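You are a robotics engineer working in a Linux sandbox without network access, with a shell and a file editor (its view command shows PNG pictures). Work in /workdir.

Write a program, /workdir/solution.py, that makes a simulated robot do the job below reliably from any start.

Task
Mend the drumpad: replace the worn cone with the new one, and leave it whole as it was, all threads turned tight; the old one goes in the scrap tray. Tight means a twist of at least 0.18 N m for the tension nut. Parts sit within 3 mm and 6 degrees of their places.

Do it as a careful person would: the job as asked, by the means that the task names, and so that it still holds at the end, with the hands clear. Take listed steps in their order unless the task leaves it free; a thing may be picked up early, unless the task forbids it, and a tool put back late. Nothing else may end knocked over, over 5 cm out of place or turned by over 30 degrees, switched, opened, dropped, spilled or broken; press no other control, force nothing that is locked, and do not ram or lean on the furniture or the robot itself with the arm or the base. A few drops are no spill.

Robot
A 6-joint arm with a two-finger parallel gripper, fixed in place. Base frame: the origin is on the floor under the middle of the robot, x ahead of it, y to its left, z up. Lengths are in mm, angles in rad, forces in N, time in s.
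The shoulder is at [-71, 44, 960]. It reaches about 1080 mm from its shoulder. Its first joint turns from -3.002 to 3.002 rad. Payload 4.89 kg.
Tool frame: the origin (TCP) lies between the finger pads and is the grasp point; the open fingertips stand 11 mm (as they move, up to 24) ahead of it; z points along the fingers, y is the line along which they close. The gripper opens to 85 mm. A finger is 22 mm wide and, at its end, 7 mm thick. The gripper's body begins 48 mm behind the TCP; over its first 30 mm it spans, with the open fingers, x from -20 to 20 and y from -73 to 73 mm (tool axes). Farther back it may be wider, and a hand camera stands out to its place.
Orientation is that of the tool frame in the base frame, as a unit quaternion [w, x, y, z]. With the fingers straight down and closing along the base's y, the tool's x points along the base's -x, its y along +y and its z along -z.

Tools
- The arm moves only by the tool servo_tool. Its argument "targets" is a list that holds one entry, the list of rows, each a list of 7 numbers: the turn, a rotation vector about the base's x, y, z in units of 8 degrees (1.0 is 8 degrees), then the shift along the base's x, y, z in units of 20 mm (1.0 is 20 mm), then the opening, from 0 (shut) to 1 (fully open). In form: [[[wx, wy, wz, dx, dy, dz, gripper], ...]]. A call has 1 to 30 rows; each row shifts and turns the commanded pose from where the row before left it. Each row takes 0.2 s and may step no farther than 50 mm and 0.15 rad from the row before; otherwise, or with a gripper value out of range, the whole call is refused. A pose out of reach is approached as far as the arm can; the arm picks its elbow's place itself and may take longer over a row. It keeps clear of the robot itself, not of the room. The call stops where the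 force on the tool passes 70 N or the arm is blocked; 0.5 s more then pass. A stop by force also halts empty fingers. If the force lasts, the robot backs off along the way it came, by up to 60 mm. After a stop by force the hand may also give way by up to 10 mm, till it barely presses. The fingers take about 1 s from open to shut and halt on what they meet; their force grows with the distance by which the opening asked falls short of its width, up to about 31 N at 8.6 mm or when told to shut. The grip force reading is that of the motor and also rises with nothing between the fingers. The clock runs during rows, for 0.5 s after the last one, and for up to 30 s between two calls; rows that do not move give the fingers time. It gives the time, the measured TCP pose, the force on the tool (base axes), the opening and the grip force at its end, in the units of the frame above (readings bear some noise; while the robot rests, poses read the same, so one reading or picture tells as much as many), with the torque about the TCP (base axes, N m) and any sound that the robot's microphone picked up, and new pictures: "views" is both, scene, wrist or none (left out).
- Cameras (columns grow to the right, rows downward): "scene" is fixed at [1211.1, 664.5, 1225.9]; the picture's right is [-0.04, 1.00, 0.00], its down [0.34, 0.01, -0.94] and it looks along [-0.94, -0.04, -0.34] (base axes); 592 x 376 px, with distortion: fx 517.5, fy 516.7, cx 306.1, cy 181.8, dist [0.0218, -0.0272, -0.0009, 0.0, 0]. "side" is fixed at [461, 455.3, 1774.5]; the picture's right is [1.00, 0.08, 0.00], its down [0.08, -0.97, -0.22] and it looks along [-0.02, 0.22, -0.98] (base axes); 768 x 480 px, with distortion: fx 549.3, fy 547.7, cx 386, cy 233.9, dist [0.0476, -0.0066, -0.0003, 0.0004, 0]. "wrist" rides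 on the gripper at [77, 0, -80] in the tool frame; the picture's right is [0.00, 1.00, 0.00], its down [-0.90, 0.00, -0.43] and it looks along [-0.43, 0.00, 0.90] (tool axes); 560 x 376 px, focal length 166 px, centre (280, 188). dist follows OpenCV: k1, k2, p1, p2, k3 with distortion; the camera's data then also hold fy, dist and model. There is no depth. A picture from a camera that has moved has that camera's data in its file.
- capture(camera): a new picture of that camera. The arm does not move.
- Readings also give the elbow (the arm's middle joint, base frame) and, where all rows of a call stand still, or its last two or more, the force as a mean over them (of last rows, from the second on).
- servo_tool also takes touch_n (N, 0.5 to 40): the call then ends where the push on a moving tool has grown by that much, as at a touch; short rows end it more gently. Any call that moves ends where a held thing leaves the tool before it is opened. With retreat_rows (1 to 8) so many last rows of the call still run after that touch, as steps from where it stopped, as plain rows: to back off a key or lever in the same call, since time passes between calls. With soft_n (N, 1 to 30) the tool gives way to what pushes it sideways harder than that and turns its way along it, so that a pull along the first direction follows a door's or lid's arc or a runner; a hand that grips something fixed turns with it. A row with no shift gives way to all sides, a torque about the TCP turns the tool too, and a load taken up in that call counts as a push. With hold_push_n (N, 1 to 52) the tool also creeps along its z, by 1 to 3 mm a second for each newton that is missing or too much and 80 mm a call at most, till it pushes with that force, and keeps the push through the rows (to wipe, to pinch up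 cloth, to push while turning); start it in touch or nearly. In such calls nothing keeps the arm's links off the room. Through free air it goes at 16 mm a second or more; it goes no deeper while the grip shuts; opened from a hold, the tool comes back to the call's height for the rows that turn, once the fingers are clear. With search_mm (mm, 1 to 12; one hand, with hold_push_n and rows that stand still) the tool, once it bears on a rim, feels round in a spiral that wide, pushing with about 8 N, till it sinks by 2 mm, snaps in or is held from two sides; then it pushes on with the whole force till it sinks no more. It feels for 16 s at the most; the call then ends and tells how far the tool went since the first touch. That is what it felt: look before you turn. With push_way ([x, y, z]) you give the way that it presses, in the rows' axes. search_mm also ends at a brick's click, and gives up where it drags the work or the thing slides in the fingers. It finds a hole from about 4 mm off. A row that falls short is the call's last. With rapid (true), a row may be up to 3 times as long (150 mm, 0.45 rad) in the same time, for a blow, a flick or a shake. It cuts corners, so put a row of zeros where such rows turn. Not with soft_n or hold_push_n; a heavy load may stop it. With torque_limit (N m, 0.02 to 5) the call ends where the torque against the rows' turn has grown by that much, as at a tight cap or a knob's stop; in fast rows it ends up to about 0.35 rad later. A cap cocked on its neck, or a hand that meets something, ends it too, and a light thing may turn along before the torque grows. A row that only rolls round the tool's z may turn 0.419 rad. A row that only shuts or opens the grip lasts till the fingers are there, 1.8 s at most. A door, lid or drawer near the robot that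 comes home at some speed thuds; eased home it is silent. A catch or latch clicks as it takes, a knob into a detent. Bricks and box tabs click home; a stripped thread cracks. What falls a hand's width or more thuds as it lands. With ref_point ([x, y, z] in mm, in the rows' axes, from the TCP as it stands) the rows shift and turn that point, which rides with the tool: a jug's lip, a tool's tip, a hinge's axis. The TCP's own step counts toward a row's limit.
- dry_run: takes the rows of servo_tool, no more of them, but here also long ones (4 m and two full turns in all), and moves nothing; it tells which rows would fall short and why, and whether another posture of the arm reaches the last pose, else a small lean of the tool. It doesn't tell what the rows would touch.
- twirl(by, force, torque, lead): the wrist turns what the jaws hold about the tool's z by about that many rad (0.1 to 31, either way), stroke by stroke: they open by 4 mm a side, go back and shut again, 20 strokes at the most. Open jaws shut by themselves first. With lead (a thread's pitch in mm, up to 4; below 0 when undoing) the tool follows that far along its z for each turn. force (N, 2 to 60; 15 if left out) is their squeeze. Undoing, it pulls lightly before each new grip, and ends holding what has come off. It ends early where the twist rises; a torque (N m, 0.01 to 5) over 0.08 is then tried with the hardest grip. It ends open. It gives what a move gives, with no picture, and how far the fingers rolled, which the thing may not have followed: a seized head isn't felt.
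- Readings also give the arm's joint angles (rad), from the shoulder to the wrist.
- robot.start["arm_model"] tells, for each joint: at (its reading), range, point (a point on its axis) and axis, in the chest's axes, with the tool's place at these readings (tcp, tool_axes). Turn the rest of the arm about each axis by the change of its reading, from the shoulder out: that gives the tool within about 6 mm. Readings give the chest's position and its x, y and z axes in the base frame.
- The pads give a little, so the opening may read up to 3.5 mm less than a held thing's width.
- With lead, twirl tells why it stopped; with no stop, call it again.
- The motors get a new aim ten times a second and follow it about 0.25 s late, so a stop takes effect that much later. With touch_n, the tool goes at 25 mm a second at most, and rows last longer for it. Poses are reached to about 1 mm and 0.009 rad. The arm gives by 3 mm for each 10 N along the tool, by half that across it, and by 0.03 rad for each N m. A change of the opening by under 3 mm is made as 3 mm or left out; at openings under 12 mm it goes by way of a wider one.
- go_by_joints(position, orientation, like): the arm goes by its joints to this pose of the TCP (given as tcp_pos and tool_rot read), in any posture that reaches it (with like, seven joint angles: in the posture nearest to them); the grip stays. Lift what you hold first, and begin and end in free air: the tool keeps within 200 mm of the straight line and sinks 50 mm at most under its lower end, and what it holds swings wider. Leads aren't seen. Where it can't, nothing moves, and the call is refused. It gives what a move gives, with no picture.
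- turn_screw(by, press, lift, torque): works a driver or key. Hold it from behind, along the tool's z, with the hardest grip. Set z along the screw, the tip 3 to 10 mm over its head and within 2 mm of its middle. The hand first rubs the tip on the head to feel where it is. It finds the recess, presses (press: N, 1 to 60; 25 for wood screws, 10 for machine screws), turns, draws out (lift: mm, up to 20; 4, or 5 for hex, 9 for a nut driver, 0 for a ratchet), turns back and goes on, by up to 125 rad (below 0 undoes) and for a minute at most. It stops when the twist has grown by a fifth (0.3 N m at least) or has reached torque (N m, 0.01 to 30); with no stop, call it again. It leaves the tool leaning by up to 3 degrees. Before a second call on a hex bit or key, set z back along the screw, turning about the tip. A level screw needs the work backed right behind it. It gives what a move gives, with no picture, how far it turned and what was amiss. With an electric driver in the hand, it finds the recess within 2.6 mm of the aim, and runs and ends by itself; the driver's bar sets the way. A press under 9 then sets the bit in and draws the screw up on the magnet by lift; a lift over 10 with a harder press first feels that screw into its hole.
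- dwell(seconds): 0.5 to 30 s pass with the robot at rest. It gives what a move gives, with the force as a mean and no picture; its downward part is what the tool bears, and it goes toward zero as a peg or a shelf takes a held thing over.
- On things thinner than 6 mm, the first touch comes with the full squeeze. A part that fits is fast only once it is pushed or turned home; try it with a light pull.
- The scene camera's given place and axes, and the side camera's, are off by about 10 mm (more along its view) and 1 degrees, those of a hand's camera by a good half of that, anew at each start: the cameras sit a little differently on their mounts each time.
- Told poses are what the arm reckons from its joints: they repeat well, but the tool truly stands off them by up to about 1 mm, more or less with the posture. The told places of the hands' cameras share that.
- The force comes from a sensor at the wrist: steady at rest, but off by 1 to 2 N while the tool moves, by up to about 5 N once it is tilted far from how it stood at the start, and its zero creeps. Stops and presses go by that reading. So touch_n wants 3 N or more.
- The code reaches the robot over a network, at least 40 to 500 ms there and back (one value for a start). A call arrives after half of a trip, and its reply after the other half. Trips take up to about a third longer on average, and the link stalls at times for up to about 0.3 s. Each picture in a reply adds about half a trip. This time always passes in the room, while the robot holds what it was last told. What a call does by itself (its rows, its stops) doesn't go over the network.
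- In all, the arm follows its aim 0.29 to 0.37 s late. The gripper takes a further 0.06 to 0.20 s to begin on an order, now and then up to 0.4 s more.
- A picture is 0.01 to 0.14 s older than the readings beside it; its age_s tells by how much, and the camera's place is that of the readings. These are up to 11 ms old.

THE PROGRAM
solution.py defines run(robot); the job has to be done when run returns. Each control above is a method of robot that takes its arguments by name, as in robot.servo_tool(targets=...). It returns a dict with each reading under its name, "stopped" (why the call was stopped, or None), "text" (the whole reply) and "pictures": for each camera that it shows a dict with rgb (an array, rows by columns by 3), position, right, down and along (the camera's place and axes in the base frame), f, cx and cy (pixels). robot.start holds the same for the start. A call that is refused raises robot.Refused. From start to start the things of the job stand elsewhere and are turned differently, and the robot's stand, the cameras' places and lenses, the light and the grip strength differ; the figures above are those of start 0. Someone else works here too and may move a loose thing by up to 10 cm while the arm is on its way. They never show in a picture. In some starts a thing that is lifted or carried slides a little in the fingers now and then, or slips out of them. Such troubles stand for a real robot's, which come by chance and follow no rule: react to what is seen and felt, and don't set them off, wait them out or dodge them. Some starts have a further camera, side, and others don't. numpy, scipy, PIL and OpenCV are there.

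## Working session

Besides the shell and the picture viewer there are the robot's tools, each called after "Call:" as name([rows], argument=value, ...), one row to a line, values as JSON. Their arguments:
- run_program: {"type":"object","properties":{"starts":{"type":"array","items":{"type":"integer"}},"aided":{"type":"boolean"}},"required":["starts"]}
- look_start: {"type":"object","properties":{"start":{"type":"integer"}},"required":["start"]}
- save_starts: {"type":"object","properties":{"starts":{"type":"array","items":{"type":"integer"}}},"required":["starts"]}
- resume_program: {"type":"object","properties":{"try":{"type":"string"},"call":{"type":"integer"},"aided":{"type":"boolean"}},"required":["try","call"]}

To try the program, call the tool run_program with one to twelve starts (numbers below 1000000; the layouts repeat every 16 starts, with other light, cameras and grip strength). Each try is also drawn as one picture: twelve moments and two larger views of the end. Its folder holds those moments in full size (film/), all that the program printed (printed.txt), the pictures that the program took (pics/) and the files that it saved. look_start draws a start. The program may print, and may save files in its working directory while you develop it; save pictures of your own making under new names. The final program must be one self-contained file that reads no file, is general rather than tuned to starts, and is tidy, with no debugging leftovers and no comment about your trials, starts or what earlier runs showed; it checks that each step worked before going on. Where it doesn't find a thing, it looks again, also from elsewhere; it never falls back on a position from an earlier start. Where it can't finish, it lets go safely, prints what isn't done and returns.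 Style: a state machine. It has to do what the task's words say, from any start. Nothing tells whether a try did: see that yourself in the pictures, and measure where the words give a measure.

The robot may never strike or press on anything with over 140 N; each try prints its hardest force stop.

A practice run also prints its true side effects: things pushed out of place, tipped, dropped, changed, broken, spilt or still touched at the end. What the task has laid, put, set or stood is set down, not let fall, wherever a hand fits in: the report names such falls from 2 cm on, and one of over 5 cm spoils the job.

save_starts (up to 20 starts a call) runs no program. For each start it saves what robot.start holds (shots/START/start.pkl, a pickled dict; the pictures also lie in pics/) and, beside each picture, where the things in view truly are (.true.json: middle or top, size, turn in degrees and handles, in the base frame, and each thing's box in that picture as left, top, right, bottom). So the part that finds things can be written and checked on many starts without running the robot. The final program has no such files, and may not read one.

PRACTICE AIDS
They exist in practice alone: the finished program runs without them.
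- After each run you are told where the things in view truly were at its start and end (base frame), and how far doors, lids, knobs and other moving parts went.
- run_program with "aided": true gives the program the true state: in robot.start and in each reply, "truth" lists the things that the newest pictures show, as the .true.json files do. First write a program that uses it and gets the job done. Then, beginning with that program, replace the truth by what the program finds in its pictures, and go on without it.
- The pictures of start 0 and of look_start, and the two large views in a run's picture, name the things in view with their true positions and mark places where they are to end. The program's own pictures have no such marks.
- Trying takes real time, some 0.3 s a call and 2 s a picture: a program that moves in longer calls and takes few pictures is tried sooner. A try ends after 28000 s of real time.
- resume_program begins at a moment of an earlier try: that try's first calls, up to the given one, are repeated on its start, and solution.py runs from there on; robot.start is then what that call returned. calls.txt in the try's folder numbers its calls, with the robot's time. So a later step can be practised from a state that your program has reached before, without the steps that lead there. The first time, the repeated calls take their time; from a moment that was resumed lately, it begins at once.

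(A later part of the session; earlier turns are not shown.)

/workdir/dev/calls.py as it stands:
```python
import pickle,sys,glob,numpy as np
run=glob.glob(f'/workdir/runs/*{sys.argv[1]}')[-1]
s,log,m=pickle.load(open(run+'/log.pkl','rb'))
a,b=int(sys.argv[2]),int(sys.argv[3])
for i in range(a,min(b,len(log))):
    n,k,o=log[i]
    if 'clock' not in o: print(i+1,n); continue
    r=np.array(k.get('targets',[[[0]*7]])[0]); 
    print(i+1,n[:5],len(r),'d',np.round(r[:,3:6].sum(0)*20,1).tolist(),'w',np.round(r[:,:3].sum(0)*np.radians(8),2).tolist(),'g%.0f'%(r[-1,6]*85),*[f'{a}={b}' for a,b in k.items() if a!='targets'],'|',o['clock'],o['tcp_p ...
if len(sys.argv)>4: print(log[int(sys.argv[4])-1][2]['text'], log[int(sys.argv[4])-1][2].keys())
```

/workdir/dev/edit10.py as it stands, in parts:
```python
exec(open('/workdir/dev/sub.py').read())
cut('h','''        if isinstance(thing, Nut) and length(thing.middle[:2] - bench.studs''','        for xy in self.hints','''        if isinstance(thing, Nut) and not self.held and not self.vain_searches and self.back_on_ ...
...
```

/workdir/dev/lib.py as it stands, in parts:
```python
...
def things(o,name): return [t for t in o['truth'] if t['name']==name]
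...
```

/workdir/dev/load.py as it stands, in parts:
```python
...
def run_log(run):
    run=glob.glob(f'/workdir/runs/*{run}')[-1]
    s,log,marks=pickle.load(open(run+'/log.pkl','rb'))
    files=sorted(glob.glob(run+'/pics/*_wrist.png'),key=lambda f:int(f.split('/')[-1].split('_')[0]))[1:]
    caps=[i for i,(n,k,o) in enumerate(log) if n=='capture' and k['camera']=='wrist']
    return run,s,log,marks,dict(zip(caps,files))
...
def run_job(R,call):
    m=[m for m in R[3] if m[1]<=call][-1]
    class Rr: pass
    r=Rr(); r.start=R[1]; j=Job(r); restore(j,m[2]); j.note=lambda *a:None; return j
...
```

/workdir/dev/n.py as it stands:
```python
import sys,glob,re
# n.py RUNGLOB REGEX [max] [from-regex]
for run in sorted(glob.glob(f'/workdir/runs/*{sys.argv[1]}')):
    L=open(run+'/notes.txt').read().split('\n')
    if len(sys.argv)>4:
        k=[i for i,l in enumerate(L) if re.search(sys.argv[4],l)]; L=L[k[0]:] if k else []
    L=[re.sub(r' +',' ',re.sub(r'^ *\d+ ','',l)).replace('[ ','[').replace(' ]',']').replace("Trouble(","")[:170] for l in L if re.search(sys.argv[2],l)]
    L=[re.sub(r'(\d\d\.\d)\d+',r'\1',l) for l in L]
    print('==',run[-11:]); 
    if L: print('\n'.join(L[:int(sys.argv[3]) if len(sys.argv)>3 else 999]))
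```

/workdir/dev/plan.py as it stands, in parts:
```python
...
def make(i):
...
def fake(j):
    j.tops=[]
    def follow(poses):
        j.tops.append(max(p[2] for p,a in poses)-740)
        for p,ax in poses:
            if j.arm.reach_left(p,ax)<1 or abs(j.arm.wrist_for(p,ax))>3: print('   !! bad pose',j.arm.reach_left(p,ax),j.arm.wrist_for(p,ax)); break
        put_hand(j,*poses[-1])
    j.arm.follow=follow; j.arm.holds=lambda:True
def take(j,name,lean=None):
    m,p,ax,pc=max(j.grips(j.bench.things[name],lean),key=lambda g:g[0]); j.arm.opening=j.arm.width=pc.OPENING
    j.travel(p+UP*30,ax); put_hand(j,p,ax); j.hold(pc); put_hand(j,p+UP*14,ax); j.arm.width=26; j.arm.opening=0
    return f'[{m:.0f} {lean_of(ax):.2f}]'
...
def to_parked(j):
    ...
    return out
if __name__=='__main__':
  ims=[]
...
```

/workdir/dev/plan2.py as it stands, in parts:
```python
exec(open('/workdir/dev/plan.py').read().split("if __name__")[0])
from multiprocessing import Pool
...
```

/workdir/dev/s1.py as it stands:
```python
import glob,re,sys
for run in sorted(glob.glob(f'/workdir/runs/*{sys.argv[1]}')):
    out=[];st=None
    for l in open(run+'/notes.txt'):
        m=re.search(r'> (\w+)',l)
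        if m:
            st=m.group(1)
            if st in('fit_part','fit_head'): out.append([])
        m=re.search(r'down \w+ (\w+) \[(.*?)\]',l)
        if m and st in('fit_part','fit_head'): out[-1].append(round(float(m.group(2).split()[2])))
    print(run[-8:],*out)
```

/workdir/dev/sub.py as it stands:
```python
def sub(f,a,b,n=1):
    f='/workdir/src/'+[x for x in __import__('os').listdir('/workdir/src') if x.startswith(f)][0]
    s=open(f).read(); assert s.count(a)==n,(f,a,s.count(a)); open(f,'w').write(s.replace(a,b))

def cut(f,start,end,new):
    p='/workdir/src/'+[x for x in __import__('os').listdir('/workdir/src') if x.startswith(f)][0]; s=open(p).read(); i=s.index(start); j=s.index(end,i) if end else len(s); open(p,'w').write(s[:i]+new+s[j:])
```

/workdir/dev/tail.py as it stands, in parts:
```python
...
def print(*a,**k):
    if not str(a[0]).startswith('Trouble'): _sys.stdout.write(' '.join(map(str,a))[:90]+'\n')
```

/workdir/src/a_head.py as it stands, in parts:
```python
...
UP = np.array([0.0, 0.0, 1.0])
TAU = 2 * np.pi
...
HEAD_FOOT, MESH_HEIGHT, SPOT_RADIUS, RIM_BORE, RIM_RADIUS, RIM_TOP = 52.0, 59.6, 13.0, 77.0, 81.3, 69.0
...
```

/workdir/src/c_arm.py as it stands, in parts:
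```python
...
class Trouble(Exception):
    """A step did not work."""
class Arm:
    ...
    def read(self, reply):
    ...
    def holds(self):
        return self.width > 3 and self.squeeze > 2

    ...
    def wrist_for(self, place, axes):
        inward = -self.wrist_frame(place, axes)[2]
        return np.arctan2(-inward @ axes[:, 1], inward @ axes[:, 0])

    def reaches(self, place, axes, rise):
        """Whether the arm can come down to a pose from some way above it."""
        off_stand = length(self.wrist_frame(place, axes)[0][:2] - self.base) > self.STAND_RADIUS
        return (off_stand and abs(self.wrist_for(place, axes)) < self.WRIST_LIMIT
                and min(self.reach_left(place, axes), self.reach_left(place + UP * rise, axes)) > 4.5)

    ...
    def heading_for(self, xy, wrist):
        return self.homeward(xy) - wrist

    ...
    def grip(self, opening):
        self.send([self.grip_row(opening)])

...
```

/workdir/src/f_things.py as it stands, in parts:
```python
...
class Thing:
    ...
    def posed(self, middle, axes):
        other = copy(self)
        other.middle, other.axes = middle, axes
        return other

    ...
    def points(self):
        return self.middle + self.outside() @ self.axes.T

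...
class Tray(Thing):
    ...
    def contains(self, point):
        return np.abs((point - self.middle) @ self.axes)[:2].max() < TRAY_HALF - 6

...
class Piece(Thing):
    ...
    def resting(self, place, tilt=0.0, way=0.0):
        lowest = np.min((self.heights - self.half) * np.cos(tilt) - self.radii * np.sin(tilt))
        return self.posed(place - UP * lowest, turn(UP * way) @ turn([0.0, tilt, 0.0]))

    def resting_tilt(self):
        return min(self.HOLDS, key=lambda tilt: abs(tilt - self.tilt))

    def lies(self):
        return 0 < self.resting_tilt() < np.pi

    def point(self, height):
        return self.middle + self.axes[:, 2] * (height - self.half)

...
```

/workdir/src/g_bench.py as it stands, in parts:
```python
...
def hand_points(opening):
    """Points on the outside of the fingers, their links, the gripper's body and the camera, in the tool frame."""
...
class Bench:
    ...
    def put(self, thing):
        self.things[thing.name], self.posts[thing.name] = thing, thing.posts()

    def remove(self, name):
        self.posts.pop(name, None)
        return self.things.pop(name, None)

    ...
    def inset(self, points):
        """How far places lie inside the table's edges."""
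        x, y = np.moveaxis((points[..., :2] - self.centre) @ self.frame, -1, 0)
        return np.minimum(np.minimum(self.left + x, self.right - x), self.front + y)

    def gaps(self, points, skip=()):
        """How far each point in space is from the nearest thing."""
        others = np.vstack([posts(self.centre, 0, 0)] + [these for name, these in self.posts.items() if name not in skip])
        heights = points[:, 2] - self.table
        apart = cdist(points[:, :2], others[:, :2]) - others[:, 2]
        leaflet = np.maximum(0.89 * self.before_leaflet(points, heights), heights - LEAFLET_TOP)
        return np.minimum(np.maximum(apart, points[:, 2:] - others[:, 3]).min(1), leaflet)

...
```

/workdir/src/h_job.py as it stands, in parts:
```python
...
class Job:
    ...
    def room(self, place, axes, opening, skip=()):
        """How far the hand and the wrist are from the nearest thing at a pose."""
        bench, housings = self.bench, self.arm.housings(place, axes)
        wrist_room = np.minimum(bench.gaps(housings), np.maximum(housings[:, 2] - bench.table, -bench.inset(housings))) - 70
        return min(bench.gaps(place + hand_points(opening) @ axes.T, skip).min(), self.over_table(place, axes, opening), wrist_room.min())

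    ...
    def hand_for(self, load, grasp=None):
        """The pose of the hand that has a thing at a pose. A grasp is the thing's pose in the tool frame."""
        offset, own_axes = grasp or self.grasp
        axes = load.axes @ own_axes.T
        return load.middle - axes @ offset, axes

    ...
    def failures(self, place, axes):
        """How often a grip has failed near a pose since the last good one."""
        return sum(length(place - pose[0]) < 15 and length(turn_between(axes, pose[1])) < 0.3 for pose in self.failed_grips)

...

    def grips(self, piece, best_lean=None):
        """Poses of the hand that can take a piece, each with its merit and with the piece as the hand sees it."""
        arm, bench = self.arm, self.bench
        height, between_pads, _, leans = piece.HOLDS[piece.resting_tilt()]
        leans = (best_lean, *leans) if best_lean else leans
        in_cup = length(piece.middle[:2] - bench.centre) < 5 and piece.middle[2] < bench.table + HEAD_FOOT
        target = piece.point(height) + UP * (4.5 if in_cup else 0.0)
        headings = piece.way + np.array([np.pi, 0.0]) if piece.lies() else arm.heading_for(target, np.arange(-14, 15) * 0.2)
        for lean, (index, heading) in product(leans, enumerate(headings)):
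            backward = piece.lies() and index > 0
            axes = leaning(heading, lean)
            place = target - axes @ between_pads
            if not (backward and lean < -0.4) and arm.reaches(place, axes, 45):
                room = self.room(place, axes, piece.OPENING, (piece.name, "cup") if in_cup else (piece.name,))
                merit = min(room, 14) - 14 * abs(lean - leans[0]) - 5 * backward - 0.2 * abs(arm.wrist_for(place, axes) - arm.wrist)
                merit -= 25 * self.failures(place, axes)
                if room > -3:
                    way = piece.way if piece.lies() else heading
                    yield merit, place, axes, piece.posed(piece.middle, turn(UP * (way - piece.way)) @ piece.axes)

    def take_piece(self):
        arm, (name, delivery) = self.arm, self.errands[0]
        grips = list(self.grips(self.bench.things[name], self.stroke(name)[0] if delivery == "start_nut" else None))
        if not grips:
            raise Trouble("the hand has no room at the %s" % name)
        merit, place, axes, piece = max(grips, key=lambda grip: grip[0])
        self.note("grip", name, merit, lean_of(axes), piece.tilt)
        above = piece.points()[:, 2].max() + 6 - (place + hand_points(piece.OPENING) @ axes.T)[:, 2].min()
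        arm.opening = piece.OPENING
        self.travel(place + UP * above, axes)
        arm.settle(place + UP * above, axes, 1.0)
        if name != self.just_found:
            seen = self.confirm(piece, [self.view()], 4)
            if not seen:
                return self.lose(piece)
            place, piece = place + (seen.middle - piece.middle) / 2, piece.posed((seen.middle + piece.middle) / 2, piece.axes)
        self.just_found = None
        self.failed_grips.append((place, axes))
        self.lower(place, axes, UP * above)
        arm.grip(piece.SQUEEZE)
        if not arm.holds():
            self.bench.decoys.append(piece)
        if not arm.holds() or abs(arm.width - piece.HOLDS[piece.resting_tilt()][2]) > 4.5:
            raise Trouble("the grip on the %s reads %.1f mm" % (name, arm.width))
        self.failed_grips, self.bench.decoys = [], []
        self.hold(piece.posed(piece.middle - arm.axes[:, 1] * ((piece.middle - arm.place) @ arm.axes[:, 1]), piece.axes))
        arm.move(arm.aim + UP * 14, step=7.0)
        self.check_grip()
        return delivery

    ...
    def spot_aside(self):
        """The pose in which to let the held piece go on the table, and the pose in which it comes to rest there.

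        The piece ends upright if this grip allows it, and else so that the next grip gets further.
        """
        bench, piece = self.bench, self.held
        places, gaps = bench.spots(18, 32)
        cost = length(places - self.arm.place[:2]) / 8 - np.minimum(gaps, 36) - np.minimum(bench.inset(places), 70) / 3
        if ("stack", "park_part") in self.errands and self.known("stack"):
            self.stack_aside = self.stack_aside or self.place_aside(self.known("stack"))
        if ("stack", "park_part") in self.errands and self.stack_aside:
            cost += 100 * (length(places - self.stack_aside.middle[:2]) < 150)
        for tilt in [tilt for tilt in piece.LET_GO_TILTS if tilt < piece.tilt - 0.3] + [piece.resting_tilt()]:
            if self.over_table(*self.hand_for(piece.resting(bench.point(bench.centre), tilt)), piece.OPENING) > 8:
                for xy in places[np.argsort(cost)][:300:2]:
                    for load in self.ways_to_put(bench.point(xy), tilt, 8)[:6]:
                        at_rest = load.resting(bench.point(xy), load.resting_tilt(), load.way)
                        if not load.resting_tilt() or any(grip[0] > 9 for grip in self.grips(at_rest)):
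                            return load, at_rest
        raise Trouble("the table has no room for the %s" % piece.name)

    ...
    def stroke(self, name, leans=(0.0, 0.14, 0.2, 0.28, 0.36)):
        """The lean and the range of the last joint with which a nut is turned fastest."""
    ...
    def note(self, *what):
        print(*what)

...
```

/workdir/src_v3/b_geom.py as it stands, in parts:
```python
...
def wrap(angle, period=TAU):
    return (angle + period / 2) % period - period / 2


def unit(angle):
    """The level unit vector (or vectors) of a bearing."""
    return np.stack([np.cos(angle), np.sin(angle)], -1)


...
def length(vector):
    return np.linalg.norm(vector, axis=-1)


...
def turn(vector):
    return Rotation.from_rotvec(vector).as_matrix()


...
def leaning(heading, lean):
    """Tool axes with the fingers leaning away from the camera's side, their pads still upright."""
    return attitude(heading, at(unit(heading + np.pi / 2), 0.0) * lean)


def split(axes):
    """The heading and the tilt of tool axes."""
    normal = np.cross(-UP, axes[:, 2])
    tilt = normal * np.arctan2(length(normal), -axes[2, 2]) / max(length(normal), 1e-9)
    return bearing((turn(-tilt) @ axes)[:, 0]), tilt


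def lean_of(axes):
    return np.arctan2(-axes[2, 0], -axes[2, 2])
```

Call:
run_program(starts=[144,145,146,147,148,149,150,151,152,153,154,155])

```text
start 144: the program ran to its end; ended at 866 s after 379 calls; force stops 0; side effects: none; picture: runs/022_start144/film.png
truly, at the start (base frame, mm): new cone middle [273.0, 581.0, 758.0], turned 146.0 degrees; mesh head middle [436.0, 717.0, 800.0], turned 45.0 degrees; drum hoop middle [428.0, 725.0, 806.0], turned 45.0 degrees; tension nut middle [365.0, 788.0, 817.0], turned 45.0 degrees; tension nut middle [410.0, 620.0, 817.0], turned 45.0 degrees; tension nut middle [532.0, 743.0, 817.0], turned 45.0 degrees; scrap tray top [411.0, 542.0, 744.0], turned 21.0 degrees; scrap tray middle [411.0, 542.0, 755.0], turned 21.0 degrees
truly, at the end (base frame, mm): new cone middle [436.0, 717.0, 779.0], turned 141.0 degrees; mesh head middle [435.0, 717.0, 800.0], turned 45.0 degrees; drum hoop middle [428.0, 726.0, 806.0], turned 45.0 degrees; tension nut middle [365.0, 788.0, 817.0], turned -134.0 degrees; tension nut middle [410.0, 620.0, 817.0], turned 68.0 degrees; tension nut middle [532.0, 743.0, 817.0], turned 155.0 degrees; worn cone middle [413.0, 542.0, 762.0], turned 55.0 degrees; scrap tray top [411.0, 542.0, 744.0], turned 21.0 degrees; scrap tray middle [411.0, 542.0, 755.0], turned 21.0 degrees; leaflet middle [252.0, 911.0, 873.0], turned 49.0 degrees
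The drumpad is mended.

start 145: the program ran to its end; ended at 1049 s after 426 calls; force stops 0; side effects: none; picture: runs/022_start145/film.png
truly, at the start (base frame, mm): new cone middle [805.0, 383.0, 758.0], turned 97.0 degrees; mesh head middle [865.0, 299.0, 800.0], turned 0.0 degrees; drum hoop middle [865.0, 310.0, 806.0], turned 0.0 degrees; tension nut middle [865.0, 399.0, 817.0], turned 0.0 degrees; tension nut middle [778.0, 249.0, 817.0], turned 0.0 degrees; tension nut middle [952.0, 249.0, 817.0], turned 0.0 degrees; scrap tray top [707.0, 295.0, 744.0], turned -95.0 degrees
truly, at the end (base frame, mm): new cone middle [865.0, 299.0, 779.0], turned 143.0 degrees; mesh head middle [864.0, 299.0, 800.0], turned 0.0 degrees; drum hoop middle [866.0, 310.0, 806.0], turned 0.0 degrees; tension nut middle [865.0, 399.0, 817.0], turned -142.0 degrees; tension nut middle [778.0, 249.0, 817.0], turned 153.0 degrees; tension nut middle [952.0, 249.0, 817.0], turned 66.0 degrees; worn cone middle [711.0, 293.0, 762.0], turned 28.0 degrees; scrap tray top [707.0, 295.0, 744.0], turned -95.0 degrees; scrap tray middle [707.0, 295.0, 755.0], turned -95.0 degrees; leaflet middle [906.0, 562.0, 873.0], turned 1.0 degrees
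The drumpad is mended.

start 146: the program ran to its end; ended at 889 s after 342 calls; force stops 0; side effects: none; picture: runs/022_start146/film.png
truly, at the start (base frame, mm): new cone middle [531.0, 594.0, 758.0], turned -108.0 degrees; mesh head middle [400.0, 682.0, 800.0], turned 45.0 degrees; drum hoop middle [392.0, 690.0, 806.0], turned 45.0 degrees; tension nut middle [330.0, 752.0, 817.0], turned 45.0 degrees; tension nut middle [374.0, 585.0, 817.0], turned 45.0 degrees; tension nut middle [497.0, 708.0, 817.0], turned 45.0 degrees; scrap tray top [298.0, 585.0, 744.0], turned -55.0 degrees; scrap tray middle [298.0, 585.0, 755.0], turned -55.0 degrees; leaflet middle [195.0, 833.0, 873.0], turned 45.0 degrees
truly, at the end (base frame, mm): new cone middle [401.0, 682.0, 779.0], turned -96.0 degrees; mesh head middle [400.0, 681.0, 800.0], turned 45.0 degrees; drum hoop middle [393.0, 690.0, 806.0], turned 45.0 degrees; tension nut middle [330.0, 752.0, 817.0], turned -153.0 degrees; tension nut middle [374.0, 585.0, 817.0], turned -161.0 degrees; tension nut middle [497.0, 708.0, 817.0], turned -162.0 degrees; worn cone middle [300.0, 585.0, 762.0], turned 10.0 degrees; scrap tray top [298.0, 585.0, 744.0], turned -55.0 degrees; scrap tray middle [298.0, 585.0, 755.0], turned -55.0 degrees; leaflet middle [195.0, 833.0, 873.0], turned 45.0 degrees
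The drumpad is mended.

start 147: the program ran to its end; ended at 850 s after 342 calls; force stops 0; side effects: none; picture: runs/022_start147/film.png
truly, at the start (base frame, mm): new cone middle [182.0, 789.0, 758.0], turned 122.0 degrees; mesh head middle [365.0, 788.0, 800.0], turned 45.0 degrees; drum hoop middle [357.0, 796.0, 806.0], turned 45.0 degrees; tension nut middle [294.0, 858.0, 817.0], turned 45.0 degrees; tension nut middle [339.0, 691.0, 817.0], turned 45.0 degrees; tension nut middle [461.0, 814.0, 817.0], turned 45.0 degrees; scrap tray top [276.0, 625.0, 744.0], turned 171.0 degrees
truly, at the end (base frame, mm): new cone middle [365.0, 788.0, 779.0], turned 122.0 degrees; mesh head middle [364.0, 788.0, 800.0], turned 45.0 degrees; drum hoop middle [357.0, 796.0, 806.0], turned 45.0 degrees; tension nut middle [294.0, 858.0, 817.0], turned -178.0 degrees; tension nut middle [339.0, 691.0, 817.0], turned -141.0 degrees; tension nut middle [461.0, 814.0, 817.0], turned -124.0 degrees; worn cone middle [278.0, 625.0, 762.0], turned 65.0 degrees; scrap tray top [276.0, 625.0, 744.0], turned 171.0 degrees; scrap tray middle [276.0, 625.0, 755.0], turned 171.0 degrees; leaflet middle [137.0, 952.0, 873.0], turned 48.0 degrees
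The drumpad is mended.

start 148: the program ran to its end; ended at 1583 s after 690 calls; force stops 0; side effects: none; picture: runs/022_start148/film.png
truly, at the start (base frame, mm): new cone middle [94.0, 673.0, 758.0], turned 68.0 degrees; mesh head middle [330.0, 752.0, 800.0], turned 45.0 degrees; drum hoop middle [322.0, 760.0, 806.0], turned 45.0 degrees; tension nut middle [259.0, 823.0, 817.0], turned 45.0 degrees; tension nut middle [304.0, 656.0, 817.0], turned 45.0 degrees; tension nut middle [426.0, 778.0, 817.0], turned 45.0 degrees; scrap tray top [231.0, 645.0, 744.0], turned 12.0 degrees; scrap tray middle [231.0, 645.0, 755.0], turned 12.0 degrees
truly, at the end (base frame, mm): new cone middle [329.0, 752.0, 779.0], turned 57.0 degrees; mesh head middle [329.0, 752.0, 800.0], turned 45.0 degrees; drum hoop middle [322.0, 761.0, 806.0], turned 45.0 degrees; tension nut middle [191.0, 784.0, 751.0], turned 168.0 degrees; tension nut middle [304.0, 656.0, 817.0], turned -157.0 degrees; tension nut middle [426.0, 778.0, 817.0], turned -149.0 degrees; worn cone middle [233.0, 645.0, 762.0], turned 13.0 degrees; scrap tray top [231.0, 645.0, 744.0], turned 12.0 degrees; scrap tray middle [231.0, 645.0, 755.0], turned 12.0 degrees; leaflet middle [118.0, 922.0, 873.0], turned 44.0 degrees
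Not done: first nut: put aside; first nut: start nut; bench: take stock

start 149: the program ran to its end; ended at 974 s after 361 calls; force stops 0; side effects: none; picture: runs/022_start149/film.png
truly, at the start (base frame, mm): new cone middle [105.0, 609.0, 758.0], turned 37.0 degrees; mesh head middle [294.0, 717.0, 800.0], turned 45.0 degrees; drum hoop middle [286.0, 725.0, 806.0], turned 45.0 degrees; tension nut middle [223.0, 788.0, 817.0], turned 45.0 degrees; tension nut middle [268.0, 620.0, 817.0], turned 45.0 degrees; tension nut middle [391.0, 743.0, 817.0], turned 45.0 degrees; scrap tray top [224.0, 548.0, 744.0], turned 139.0 degrees; leaflet middle [96.0, 892.0, 873.0], turned 49.0 degrees; scrap tray middle [224.0, 548.0, 755.0], turned 139.0 degrees
truly, at the end (base frame, mm): new cone middle [294.0, 718.0, 779.0], turned 77.0 degrees; mesh head middle [293.0, 717.0, 800.0], turned 45.0 degrees; drum hoop middle [286.0, 726.0, 806.0], turned 45.0 degrees; tension nut middle [223.0, 788.0, 817.0], turned -153.0 degrees; tension nut middle [268.0, 620.0, 817.0], turned -14.0 degrees; tension nut middle [391.0, 743.0, 817.0], turned 149.0 degrees; worn cone middle [228.0, 547.0, 762.0], turned 25.0 degrees; scrap tray top [224.0, 548.0, 744.0], turned 139.0 degrees; scrap tray middle [224.0, 548.0, 755.0], turned 139.0 degrees; leaflet middle [96.0, 892.0, 873.0], turned 49.0 degrees
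The drumpad is mended.

start 150: the program ran to its end; ended at 1039 s after 434 calls; force stops 0; side effects: none; picture: runs/022_start150/film.png
truly, at the start (base frame, mm): new cone middle [113.0, 553.0, 758.0], turned 103.0 degrees; mesh head middle [294.0, 717.0, 800.0], turned 45.0 degrees; drum hoop middle [286.0, 725.0, 806.0], turned 45.0 degrees; tension nut middle [223.0, 788.0, 817.0], turned 45.0 degrees; tension nut middle [268.0, 620.0, 817.0], turned 45.0 degrees; tension nut middle [391.0, 743.0, 817.0], turned 45.0 degrees; scrap tray top [263.0, 534.0, 744.0], turned -53.0 degrees; scrap tray middle [263.0, 534.0, 755.0], turned -53.0 degrees
truly, at the end (base frame, mm): new cone middle [295.0, 717.0, 779.0], turned 151.0 degrees; mesh head middle [294.0, 717.0, 800.0], turned 45.0 degrees; drum hoop middle [287.0, 726.0, 806.0], turned 45.0 degrees; tension nut middle [223.0, 788.0, 817.0], turned -154.0 degrees; tension nut middle [268.0, 620.0, 817.0], turned -34.0 degrees; tension nut middle [391.0, 743.0, 817.0], turned -13.0 degrees; worn cone middle [266.0, 532.0, 762.0], turned 26.0 degrees; scrap tray top [263.0, 534.0, 744.0], turned -53.0 degrees; scrap tray middle [263.0, 534.0, 755.0], turned -53.0 degrees; leaflet middle [111.0, 882.0, 873.0], turned 42.0 degrees
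The drumpad is mended.

start 151: the program ran to its end; ended at 844 s after 349 calls; force stops 0; side effects: none; picture: runs/022_start151/film.png
truly, at the start (base frame, mm): new cone middle [242.0, 654.0, 758.0], turned 168.0 degrees; mesh head middle [365.0, 788.0, 800.0], turned 45.0 degrees; drum hoop middle [357.0, 796.0, 806.0], turned 45.0 degrees; tension nut middle [294.0, 858.0, 817.0], turned 45.0 degrees; tension nut middle [339.0, 691.0, 817.0], turned 45.0 degrees; tension nut middle [461.0, 814.0, 817.0], turned 45.0 degrees; scrap tray top [372.0, 638.0, 744.0], turned -51.0 degrees
truly, at the end (base frame, mm): new cone middle [364.0, 788.0, 779.0], turned 122.0 degrees; mesh head middle [364.0, 787.0, 800.0], turned 45.0 degrees; drum hoop middle [357.0, 796.0, 806.0], turned 45.0 degrees; tension nut middle [294.0, 858.0, 817.0], turned -17.0 degrees; tension nut middle [339.0, 691.0, 817.0], turned -66.0 degrees; tension nut middle [461.0, 814.0, 817.0], turned -124.0 degrees; worn cone middle [374.0, 638.0, 762.0], turned -11.0 degrees; scrap tray top [372.0, 638.0, 744.0], turned -51.0 degrees; scrap tray middle [372.0, 638.0, 755.0], turned -51.0 degrees; leaflet middle [183.0, 932.0, 873.0], turned 46.0 degrees
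The drumpad is mended.

start 152: the program ran to its end; ended at 761 s after 329 calls; force stops 0; side effects: none; picture: runs/022_start152/film.png
truly, at the start (base frame, mm): new cone middle [296.0, 629.0, 758.0], turned 159.0 degrees; mesh head middle [435.0, 646.0, 800.0], turned 45.0 degrees; drum hoop middle [427.0, 654.0, 806.0], turned 45.0 degrees; tension nut middle [365.0, 717.0, 817.0], turned 45.0 degrees; tension nut middle [410.0, 550.0, 817.0], turned 45.0 degrees; tension nut middle [532.0, 672.0, 817.0], turned 45.0 degrees; scrap tray top [404.0, 473.0, 744.0], turned -104.0 degrees
truly, at the end (base frame, mm): new cone middle [435.0, 646.0, 779.0], turned 157.0 degrees; mesh head middle [435.0, 645.0, 800.0], turned 45.0 degrees; drum hoop middle [428.0, 654.0, 806.0], turned 45.0 degrees; tension nut middle [365.0, 717.0, 817.0], turned -24.0 degrees; tension nut middle [410.0, 550.0, 817.0], turned -69.0 degrees; tension nut middle [532.0, 672.0, 817.0], turned -161.0 degrees; worn cone middle [406.0, 472.0, 762.0], turned -22.0 degrees; scrap tray top [404.0, 473.0, 744.0], turned -104.0 degrees; scrap tray middle [404.0, 473.0, 755.0], turned -104.0 degrees; leaflet middle [221.0, 794.0, 873.0], turned 44.0 degrees
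The drumpad is mended.

start 153: the program ran to its end; ended at 1041 s after 444 calls; force stops 0; side effects: none; picture: runs/022_start153/film.png
truly, at the start (base frame, mm): new cone middle [245.0, 582.0, 758.0], turned -89.0 degrees; mesh head middle [435.0, 717.0, 800.0], turned 45.0 degrees; drum hoop middle [427.0, 725.0, 806.0], turned 45.0 degrees; tension nut middle [365.0, 788.0, 817.0], turned 45.0 degrees; tension nut middle [410.0, 620.0, 817.0], turned 45.0 degrees; tension nut middle [532.0, 743.0, 817.0], turned 45.0 degrees; scrap tray top [374.0, 482.0, 744.0], turned 40.0 degrees; leaflet middle [199.0, 861.0, 873.0], turned 40.0 degrees
truly, at the end (base frame, mm): new cone middle [435.0, 717.0, 779.0], turned -147.0 degrees; mesh head middle [435.0, 716.0, 800.0], turned 45.0 degrees; drum hoop middle [428.0, 725.0, 806.0], turned 45.0 degrees; tension nut middle [365.0, 788.0, 817.0], turned -147.0 degrees; tension nut middle [410.0, 620.0, 817.0], turned -157.0 degrees; tension nut middle [532.0, 743.0, 817.0], turned -33.0 degrees; worn cone middle [375.0, 479.0, 762.0], turned -17.0 degrees; scrap tray top [374.0, 482.0, 744.0], turned 40.0 degrees; scrap tray middle [374.0, 482.0, 755.0], turned 40.0 degrees; leaflet middle [199.0, 861.0, 873.0], turned 40.0 degrees
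The drumpad is mended.

start 154: the program ran to its end; ended at 1380 s after 517 calls; force stops 0; side effects: none; picture: runs/022_start154/film.png
truly, at the start (base frame, mm): new cone middle [483.0, 805.0, 758.0], turned 89.0 degrees; mesh head middle [329.0, 823.0, 800.0], turned 45.0 degrees; drum hoop middle [321.0, 831.0, 806.0], turned 45.0 degrees; tension nut middle [259.0, 894.0, 817.0], turned 45.0 degrees; tension nut middle [303.0, 727.0, 817.0], turned 45.0 degrees; tension nut middle [426.0, 849.0, 817.0], turned 45.0 degrees; scrap tray top [266.0, 615.0, 744.0], turned 26.0 degrees; scrap tray middle [266.0, 615.0, 755.0], turned 26.0 degrees
truly, at the end (base frame, mm): new cone middle [330.0, 823.0, 779.0], turned 63.0 degrees; mesh head middle [329.0, 823.0, 800.0], turned 45.0 degrees; drum hoop middle [322.0, 831.0, 806.0], turned 45.0 degrees; tension nut middle [259.0, 894.0, 817.0], turned 56.0 degrees; tension nut middle [303.0, 727.0, 817.0], turned -156.0 degrees; tension nut middle [426.0, 849.0, 817.0], turned -129.0 degrees; worn cone middle [267.0, 615.0, 762.0], turned -49.0 degrees; scrap tray top [266.0, 615.0, 744.0], turned 26.0 degrees; scrap tray middle [266.0, 615.0, 755.0], turned 26.0 degrees; leaflet middle [185.0, 1013.0, 873.0], turned 44.0 degrees
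The drumpad is mended.

start 155: the program ran to its end; ended at 900 s after 340 calls; force stops 0; side effects: none; picture: runs/022_start155/film.png
truly, at the start (base frame, mm): new cone middle [183.0, 721.0, 758.0], turned -37.0 degrees; mesh head middle [294.0, 717.0, 800.0], turned 45.0 degrees; drum hoop middle [286.0, 725.0, 806.0], turned 45.0 degrees; tension nut middle [223.0, 788.0, 817.0], turned 45.0 degrees; tension nut middle [268.0, 620.0, 817.0], turned 45.0 degrees; tension nut middle [391.0, 743.0, 817.0], turned 45.0 degrees; scrap tray top [182.0, 571.0, 744.0], turned -146.0 degrees; leaflet middle [58.0, 836.0, 873.0], turned 46.0 degrees
truly, at the end (base frame, mm): new cone middle [294.0, 718.0, 779.0], turned 3.0 degrees; mesh head middle [293.0, 717.0, 800.0], turned 45.0 degrees; drum hoop middle [286.0, 725.0, 806.0], turned 45.0 degrees; tension nut middle [223.0, 788.0, 817.0], turned -113.0 degrees; tension nut middle [268.0, 620.0, 817.0], turned -144.0 degrees; tension nut middle [391.0, 743.0, 817.0], turned -160.0 degrees; worn cone middle [185.0, 572.0, 762.0], turned 13.0 degrees; scrap tray top [182.0, 571.0, 744.0], turned -146.0 degrees; scrap tray middle [182.0, 571.0, 755.0], turned -146.0 degrees; leaflet middle [58.0, 836.0, 873.0], turned 46.0 degrees
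The drumpad is mended.
```

```bash
cd /workdir; cp -r src src_v4; python dev/n.py '022_*' '!!' 3 | cut -c1-110 | grep -B1 '#' | grep -v '^--'; python dev/s1.py '022_*' | tr '\n' ' '; python dev/n.py '022_start148' 'close|grip|aside' 5 '!!' | cut -c1-110
```

```text
== 22_start147
#134 !! take_piece 'a move ended early: stopped in row 2: the held thing left the tool; the commanded pose is 
== 22_start148
#403 !! start_nut 'a move ended early: stopped in row 6: the held thing left the tool; the commanded pose is n
#416 !! take_piece 'the hand has no room at the first nut')
#433 !! take_piece 'the hand has no room at the first nut')
== 22_start149
#203 !! start_nut 'a move ended early: stopped in row 5: the held thing left the tool; the commanded pose is n
== 22_start150
#261 !! put_aside 'a move ended early: stopped in row 27: the held thing left the tool; the commanded pose is 
#346 !! start_nut 'the second nut does not find its stud')
== 22_start153
#200 !! start_nut 'a move ended early: stopped in row 7: the held thing left the tool; the commanded pose is n
#249 !! take_piece 'the grip on the third nut reads 0.0 mm')
start144 [0] start145 [0] start146 [1] start147 [0] start148 [0] start149 [0] start150 [0] start151 [0] start152 [0] start153 [0] start154 [0] start155 [0] == 22_start148
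#416 close [191.4 783.8 752.0] 1.33 1.471 0.375
#429 close [191.1 784.1 752.0] 1.33 1.471 0.366
#446 close [191.4 783.8 752.0] 1.33 1.469 0.337
#463 close [191.1 784.1 752.0] 1.33 1.471 0.332
#480 close [191.4 783.8 752.0] 1.33 1.471 0.31
```

```bash
cd /workdir; cat > dev/q.py <<'E'
exec(open('/workdir/dev/load.py').read())
R=run_log('022_start148'); j=run_job(R,416); b=j.bench; pc=b.things['first nut']; arm=j.arm
print((pc.middle[:2]-b.centre)@b.frame, 'foot',b.foot, 'way rel back',np.degrees(wrap(pc.way-b.back)))
height,bp,_,leans=pc.HOLDS[pc.resting_tilt()]
for k,hd in enumerate(pc.way+np.array([np.pi,0,np.pi/2,-np.pi/2])):
    o=[]
    for lean in (-0.84,-0.62,-0.3,0,0.3,0.6):
        ax=leaning(hd,lean); p=pc.point(height)-ax@bp
        o.append('%.0f%s'%(j.room(p,ax,46,(pc.name,)),'' if arm.reaches(p,ax,45) else 'x(%.1f)'%arm.wrist_for(p,ax)))
    print(k,*o)
E
python dev/q.py; python dev/calls.py 022_start147 131 135 | cut -c1-170;  python dev/n.py '022_start150' 'down|search|close|grip|aside' 12 '!!' | cut -c1-100; python dev/n.py '022_start153' 'down|close|grip|aside|!!' 12 '!!' | cut -c1-100
```

```text
[-75.61 119.6 ] foot 172.0 way rel back -50.66814534241658
0 -54x(-0.1) -13x(-0.2) -4 -5 -6 -5
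1 -5 -4 -4 -4 -9 -36x(3.0)
2 -21 -4 1 12 -21 -48
3 -73 -27 7 15 -1 -33
132 servo 7 d [0.0, 0.0, -29.1] w [0.0, 0.0, 0.0] g50 touch_n=6.0 | 360.4 [366.6, 786.7, 792.8] F [0.4, -0.8, 0.3] T 0.01 w 50.3 0.1 q6 -1.39  
133 servo 1 d [0.0, 0.0, 0.0] w [0.0, 0.0, 0.0] g23 | 362.8 [367.0, 786.6, 793.5] F [0.3, -0.8, 2.9] T 0.02 w 26.4 16.2 q6 -1.40  
134 servo 2 d [0.0, 0.0, 14.0] w [0.0, 0.0, 0.0] g23 | 365.1 [366.9, 786.7, 808.4] F [0.5, -1.3, 0.3] T 0.02 w 22.8 1.6 q6 -1.40 stopped in row 2: the held thing left the
135 servo 2 d [0.0, 0.0, 0.0] w [0.0, 0.0, 0.0] g23 | 366.3 [366.9, 786.8, 808.9] F [0.4, -0.7, 0.6] T 0.02 w 22.4 0.6 q6 -1.40  
== 22_start150
#261 !! put_aside 'a move ended early: stopped in row 27: the held thing left the tool; the commande
#264 > search third nut
#274 close [440.3 631.4 751.5] 1.33 0.362 0.312
#274 grip third nut 11.8 -0.72 1.33
#280 > put_aside third nut
#280 aside third nut [85.0 -127.1] 0.0 0.613
#284 down third nut True [0.055 0.154 0.357] 25.1
#287 grip third nut 13.9 -0.0 0.0
#299 down third nut True [0.067 0.551 0.201] 25.1
#336 grip second nut 13.8 -0.0 0.0
#345 down second nut True [-0.504 0.264 14.4] 25.7
#346 searched [-0.604 0.064 14.3]
== 22_start153
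#200 !! start_nut 'a move ended early: stopped in row 7: the held thing left the tool; the commanded
#213 close [431.5 519.4 751.4] 1.33 -2.448 0.105
#219 close [347.0 461.9 755.4] 1.33 -4.351 0.11
#246 close [325.3 633.2 757.9] 0.0 0.0 0.473
#246 grip third nut 13.7 -0.0 0.0
#249 !! take_piece 'the grip on the third nut reads 0.0 mm')
#262 close [339.3 570.2 757.9] 3.142 0.0 0.376
#266 grip third nut 13.4 0.7 3.142
#274 > put_aside third nut
#274 aside third nut [-176.7 -7.208] 1.55 -0.889
#278 down third nut True [-0.108 0.334 0.175] 13.7
#291 close [315.0 582.9 751.4] 1.33 -3.997 0.269
```

```bash
cd /workdir; cat > dev/edit11.py <<'E'
exec(open('/workdir/dev/sub.py').read())
cut('h','    def grips(self','''        above = piece.points()''','''    def grips(self, piece, best_lean=None):
        """Grips on a piece: the merit, the pose of the hand, its opening and the piece as the hand sees it.

        A piece that lies is taken by its sides, or else by its ends, just to get it out of a tight place.
        """
        arm, bench = self.arm, self.bench
        height, between_pads, _, leans = piece.HOLDS[piece.resting_tilt()]
        leans = (best_lean, *leans) if best_lean else leans
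        in_cup = length(piece.middle[:2] - bench.centre) < 5 and piece.middle[2] < bench.table + HEAD_FOOT
        side = piece.point(height) + UP * (4.5 if in_cup else 0.0)
        if piece.lies():
            ways = [(side, piece.way + np.pi, 0, leans), (side, piece.way, 5, [lean for lean in leans if lean > -0.4])]
        else:
            ways = [(side, heading, 0, leans) for heading in arm.heading_for(side, np.arange(-14, 15) * 0.2)]
        ways = [(*way, piece.OPENING - less) for way in ways for less in (0, 10)]
        ways += [(piece.middle, piece.way + across, 14, (-0.3, 0.0, 0.3), piece.OPENING + 6) for across in (-np.pi / 2, np.pi / 2) if piece.lies()]
        for target, heading, flaw, these_leans, opening in ways:
            for lean in these_leans:
                axes = leaning(heading, lean)
                place = target - axes @ between_pads
                if arm.reaches(place, axes, 45) and (room := self.room(place, axes, opening, (piece.name, "cup" if in_cup else ""))) > -3:
                    flaws = flaw + 14 * abs(lean - leans[0]) + 0.7 * abs(opening - piece.OPENING) + 25 * self.failures(place, axes)
                    merit = min(room, 14) + 4 * min(room - 2, 0) - flaws - 0.2 * abs(arm.wrist_for(place, axes) - arm.wrist)
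                    yield merit, place, axes, opening, piece.posed(piece.middle, turn(UP * (0.0 if piece.lies() else heading - piece.way)) @ piece.axes)

    def take_piece(self):
        arm, (name, delivery) = self.arm, self.errands[0]
        grips = list(self.grips(self.bench.things[name], self.stroke(name)[0] if delivery == "start_nut" else None))
        if not grips:
            raise Trouble("the hand has no room at the %s" % name)
        merit, place, axes, arm.opening, piece = max(grips, key=lambda grip: grip[0])
        self.note("grip", name, merit, lean_of(axes), piece.tilt, arm.opening)
''')
sub('h','''hand_points(piece.OPENING) @ axes.T)[:, 2].min()
        arm.opening = piece.OPENING
''','''hand_points(arm.opening) @ axes.T)[:, 2].min()
''')
sub('h','''        if not arm.holds() or abs(arm.width - piece.HOLDS[piece.resting_tilt()][2]) > 4.5:
''','''        if not arm.holds() or abs(arm.width - piece.HOLDS[piece.resting_tilt()][2]) > 4.5 and not piece.is_endwise(axes):
''')
sub('f','''    def point(self, height):''','''    def is_endwise(self, tool_axes):
        """Whether fingers would close on its two ends."""
        return abs(self.axes[:, 2] @ tool_axes[:, 1]) > 0.5

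    def point(self, height):''')
sub('h','''        for tilt in [tilt for tilt in piece.LET_GO_TILTS if tilt < piece.tilt - 0.3] + [piece.resting_tilt()]:
''','''        turnable = not piece.is_endwise(self.hand_for(piece)[1])
        for tilt in [tilt for tilt in piece.LET_GO_TILTS if turnable and tilt < piece.tilt - 0.3] + [piece.resting_tilt()]:
''')
E
python dev/edit11.py; sed -i 's/m,p,ax,pc=max/m,p,ax,_,pc=max/' dev/plan.py; cat > dev/plan3.py <<'E'
exec(open('/workdir/dev/plan.py').read().split("if __name__")[0])
from multiprocessing import Pool
def one(i):
    j=make(i); b=j.bench; fake(j); to_parked(j); rng=np.random.default_rng(i); n=b.remove('first nut'); c=[0,0,0,0]; bad=[]
    if i%2: b.put(b.seat)
    while sum(c)<40:
        xy=b.centre+rng.uniform(90,190)*unit(rng.uniform(0,TAU)); pc=n.resting(b.point(xy),1.33,rng.uniform(0,TAU))
        if b.gaps(pc.points()).min()<0 or b.inset(xy)<10 or b.things['tray'].contains(pc.middle): continue
        g=list(j.grips(pc))
        if not g: c[3]+=1; bad.append(str(np.round((xy-b.centre)@b.frame))); continue
        o=max(g,key=lambda g:g[0])[3]; c[{46:0,36:1,52:2}[o]]+=1
    return c,bad
if __name__=='__main__':
    with Pool(2) as P: o=P.map(one,range(16))
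    print(np.sum([c for c,b in o],0), *[x for c,b in o for x in b][:14])
E
time python dev/plan3.py
```

```text
[389  37 132  82] [144. 106.] [134. -43.] [106.  94.] [95. 54.] [117.   5.] [-71. -86.] [109. 151.] [160.  66.] [ 69. 143.] [124. 123.] [110.  -8.] [137. -25.] [179.  19.] [162. -66.]
real	0m22.259s
user	0m40.751s
sys	0m0.267s
```

```bash
cd /workdir && ls && wc -l src/*.py && cat dev/build.py && ls dev runs | head -120
```

```text
dev
overview.py
pics
runs
shots
solution.py
src
src_v2
src_v3
src_v4
start0
v
   42 src/a_head.py
   53 src/b_geom.py
  174 src/c_arm.py
  130 src/d_view.py
  157 src/e_drum.py
  303 src/f_things.py
  202 src/g_bench.py
  852 src/h_job.py
 1913 total
import sys,glob,pickle,base64,re
# usage: build.py [final | resume RUN STATE [NTH]] [+extra.py]
src=''.join(open(f).read() for f in sorted(glob.glob('/workdir/src/*.py')))
args=[a for a in sys.argv[1:] if not a.startswith('+')]; extra=''.join(open(a[1:]).read() for a in sys.argv[1:] if a.startswith('+'))
if args[:1]==['final']:
    src=re.sub(r'\n *self\.note\(.*','',src); src=re.sub(r'\n    def note\(self.*\n.*\n','',src)
    open('/workdir/solution.py','w').write(src); sys.exit()
job=src[src.index('class Job'):]
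states=sorted(set(re.findall(r'"(\w+)"',job))&set(re.findall(r'def (\w+)\(self\)',job)))
tail=open('/workdir/dev/tail.py').read()+'STATES=%r\n'%states
if args[:1]==['resume']:
    start,log,marks=pickle.load(open(f'/workdir/runs/{args[1]}/log.pkl','rb'))
    m=[m for m in marks if m[0]==args[2]][int(args[3]) if len(args)>3 else 0]
    n=sum(1 for l in open(f'/workdir/runs/{args[1]}/calls.txt') if l[:1].isdigit())-len(log)
    print('resume at call',m[1]+n)
    tail+='import base64\nRESUME=(%r,base64.b64decode(%r),%r)\n'%(m[0],base64.b64encode(m[2]),start['arm_model'])
open('/workdir/solution.py','w').write(src+tail+extra)
dev:
build.py
calls.py
collect.py
e1.py
e2.py
e3.py
e4.py
e5.py
e6.py
e7.py
edit1.py
edit10.py
edit11.py
edit2.py
edit3.py
edit4.py
edit5.py
edit6.py
edit7.py
edit8.py
edit9.py
fits.pkl
lib.py
load.py
mk8.py
mont.py
n.py
plan.py
plan2.py
plan3.py
poses.pkl
q.py
r1.py
r10.py
r11.py
r2.py
r3.py
r4.py
r5.py
r6.py
r7.py
r8.py
r9.py
rings.pkl
s1.py
src_v1
sub.py
t1.py
t10.py
t2.py
t3.py
t4.py
t5.py
t6.py
t7.py
t8.py
t9.py
tail.py
x_cycle.py
x_drop.py
x_evidence.py

runs:
002_start5
003_start5
004_start5
005_start5
006_start5
007_start5
008_start5
009_start0
009_start1
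009_start10
009_start11
009_start13
009_start2
009_start3
009_start4
009_start6
009_start7
009_start8
009_start9
010_start12
010_start14
010_start15
010_start3
010_start5
013_start0
013_start5
014_start5
015_start49
015_start50
015_start51
015_start52
015_start54
015_start55
015_start56
015_start57
015_start59
015_start60
015_start61
015_start62
016_start74
016_start79
017_start80
017_start81
017_start82
017_start83
017_start84
017_start85
017_start86
017_start87
017_start88
017_start89
017_start91
017_start93
018_start100
018_start101
018_start102
```

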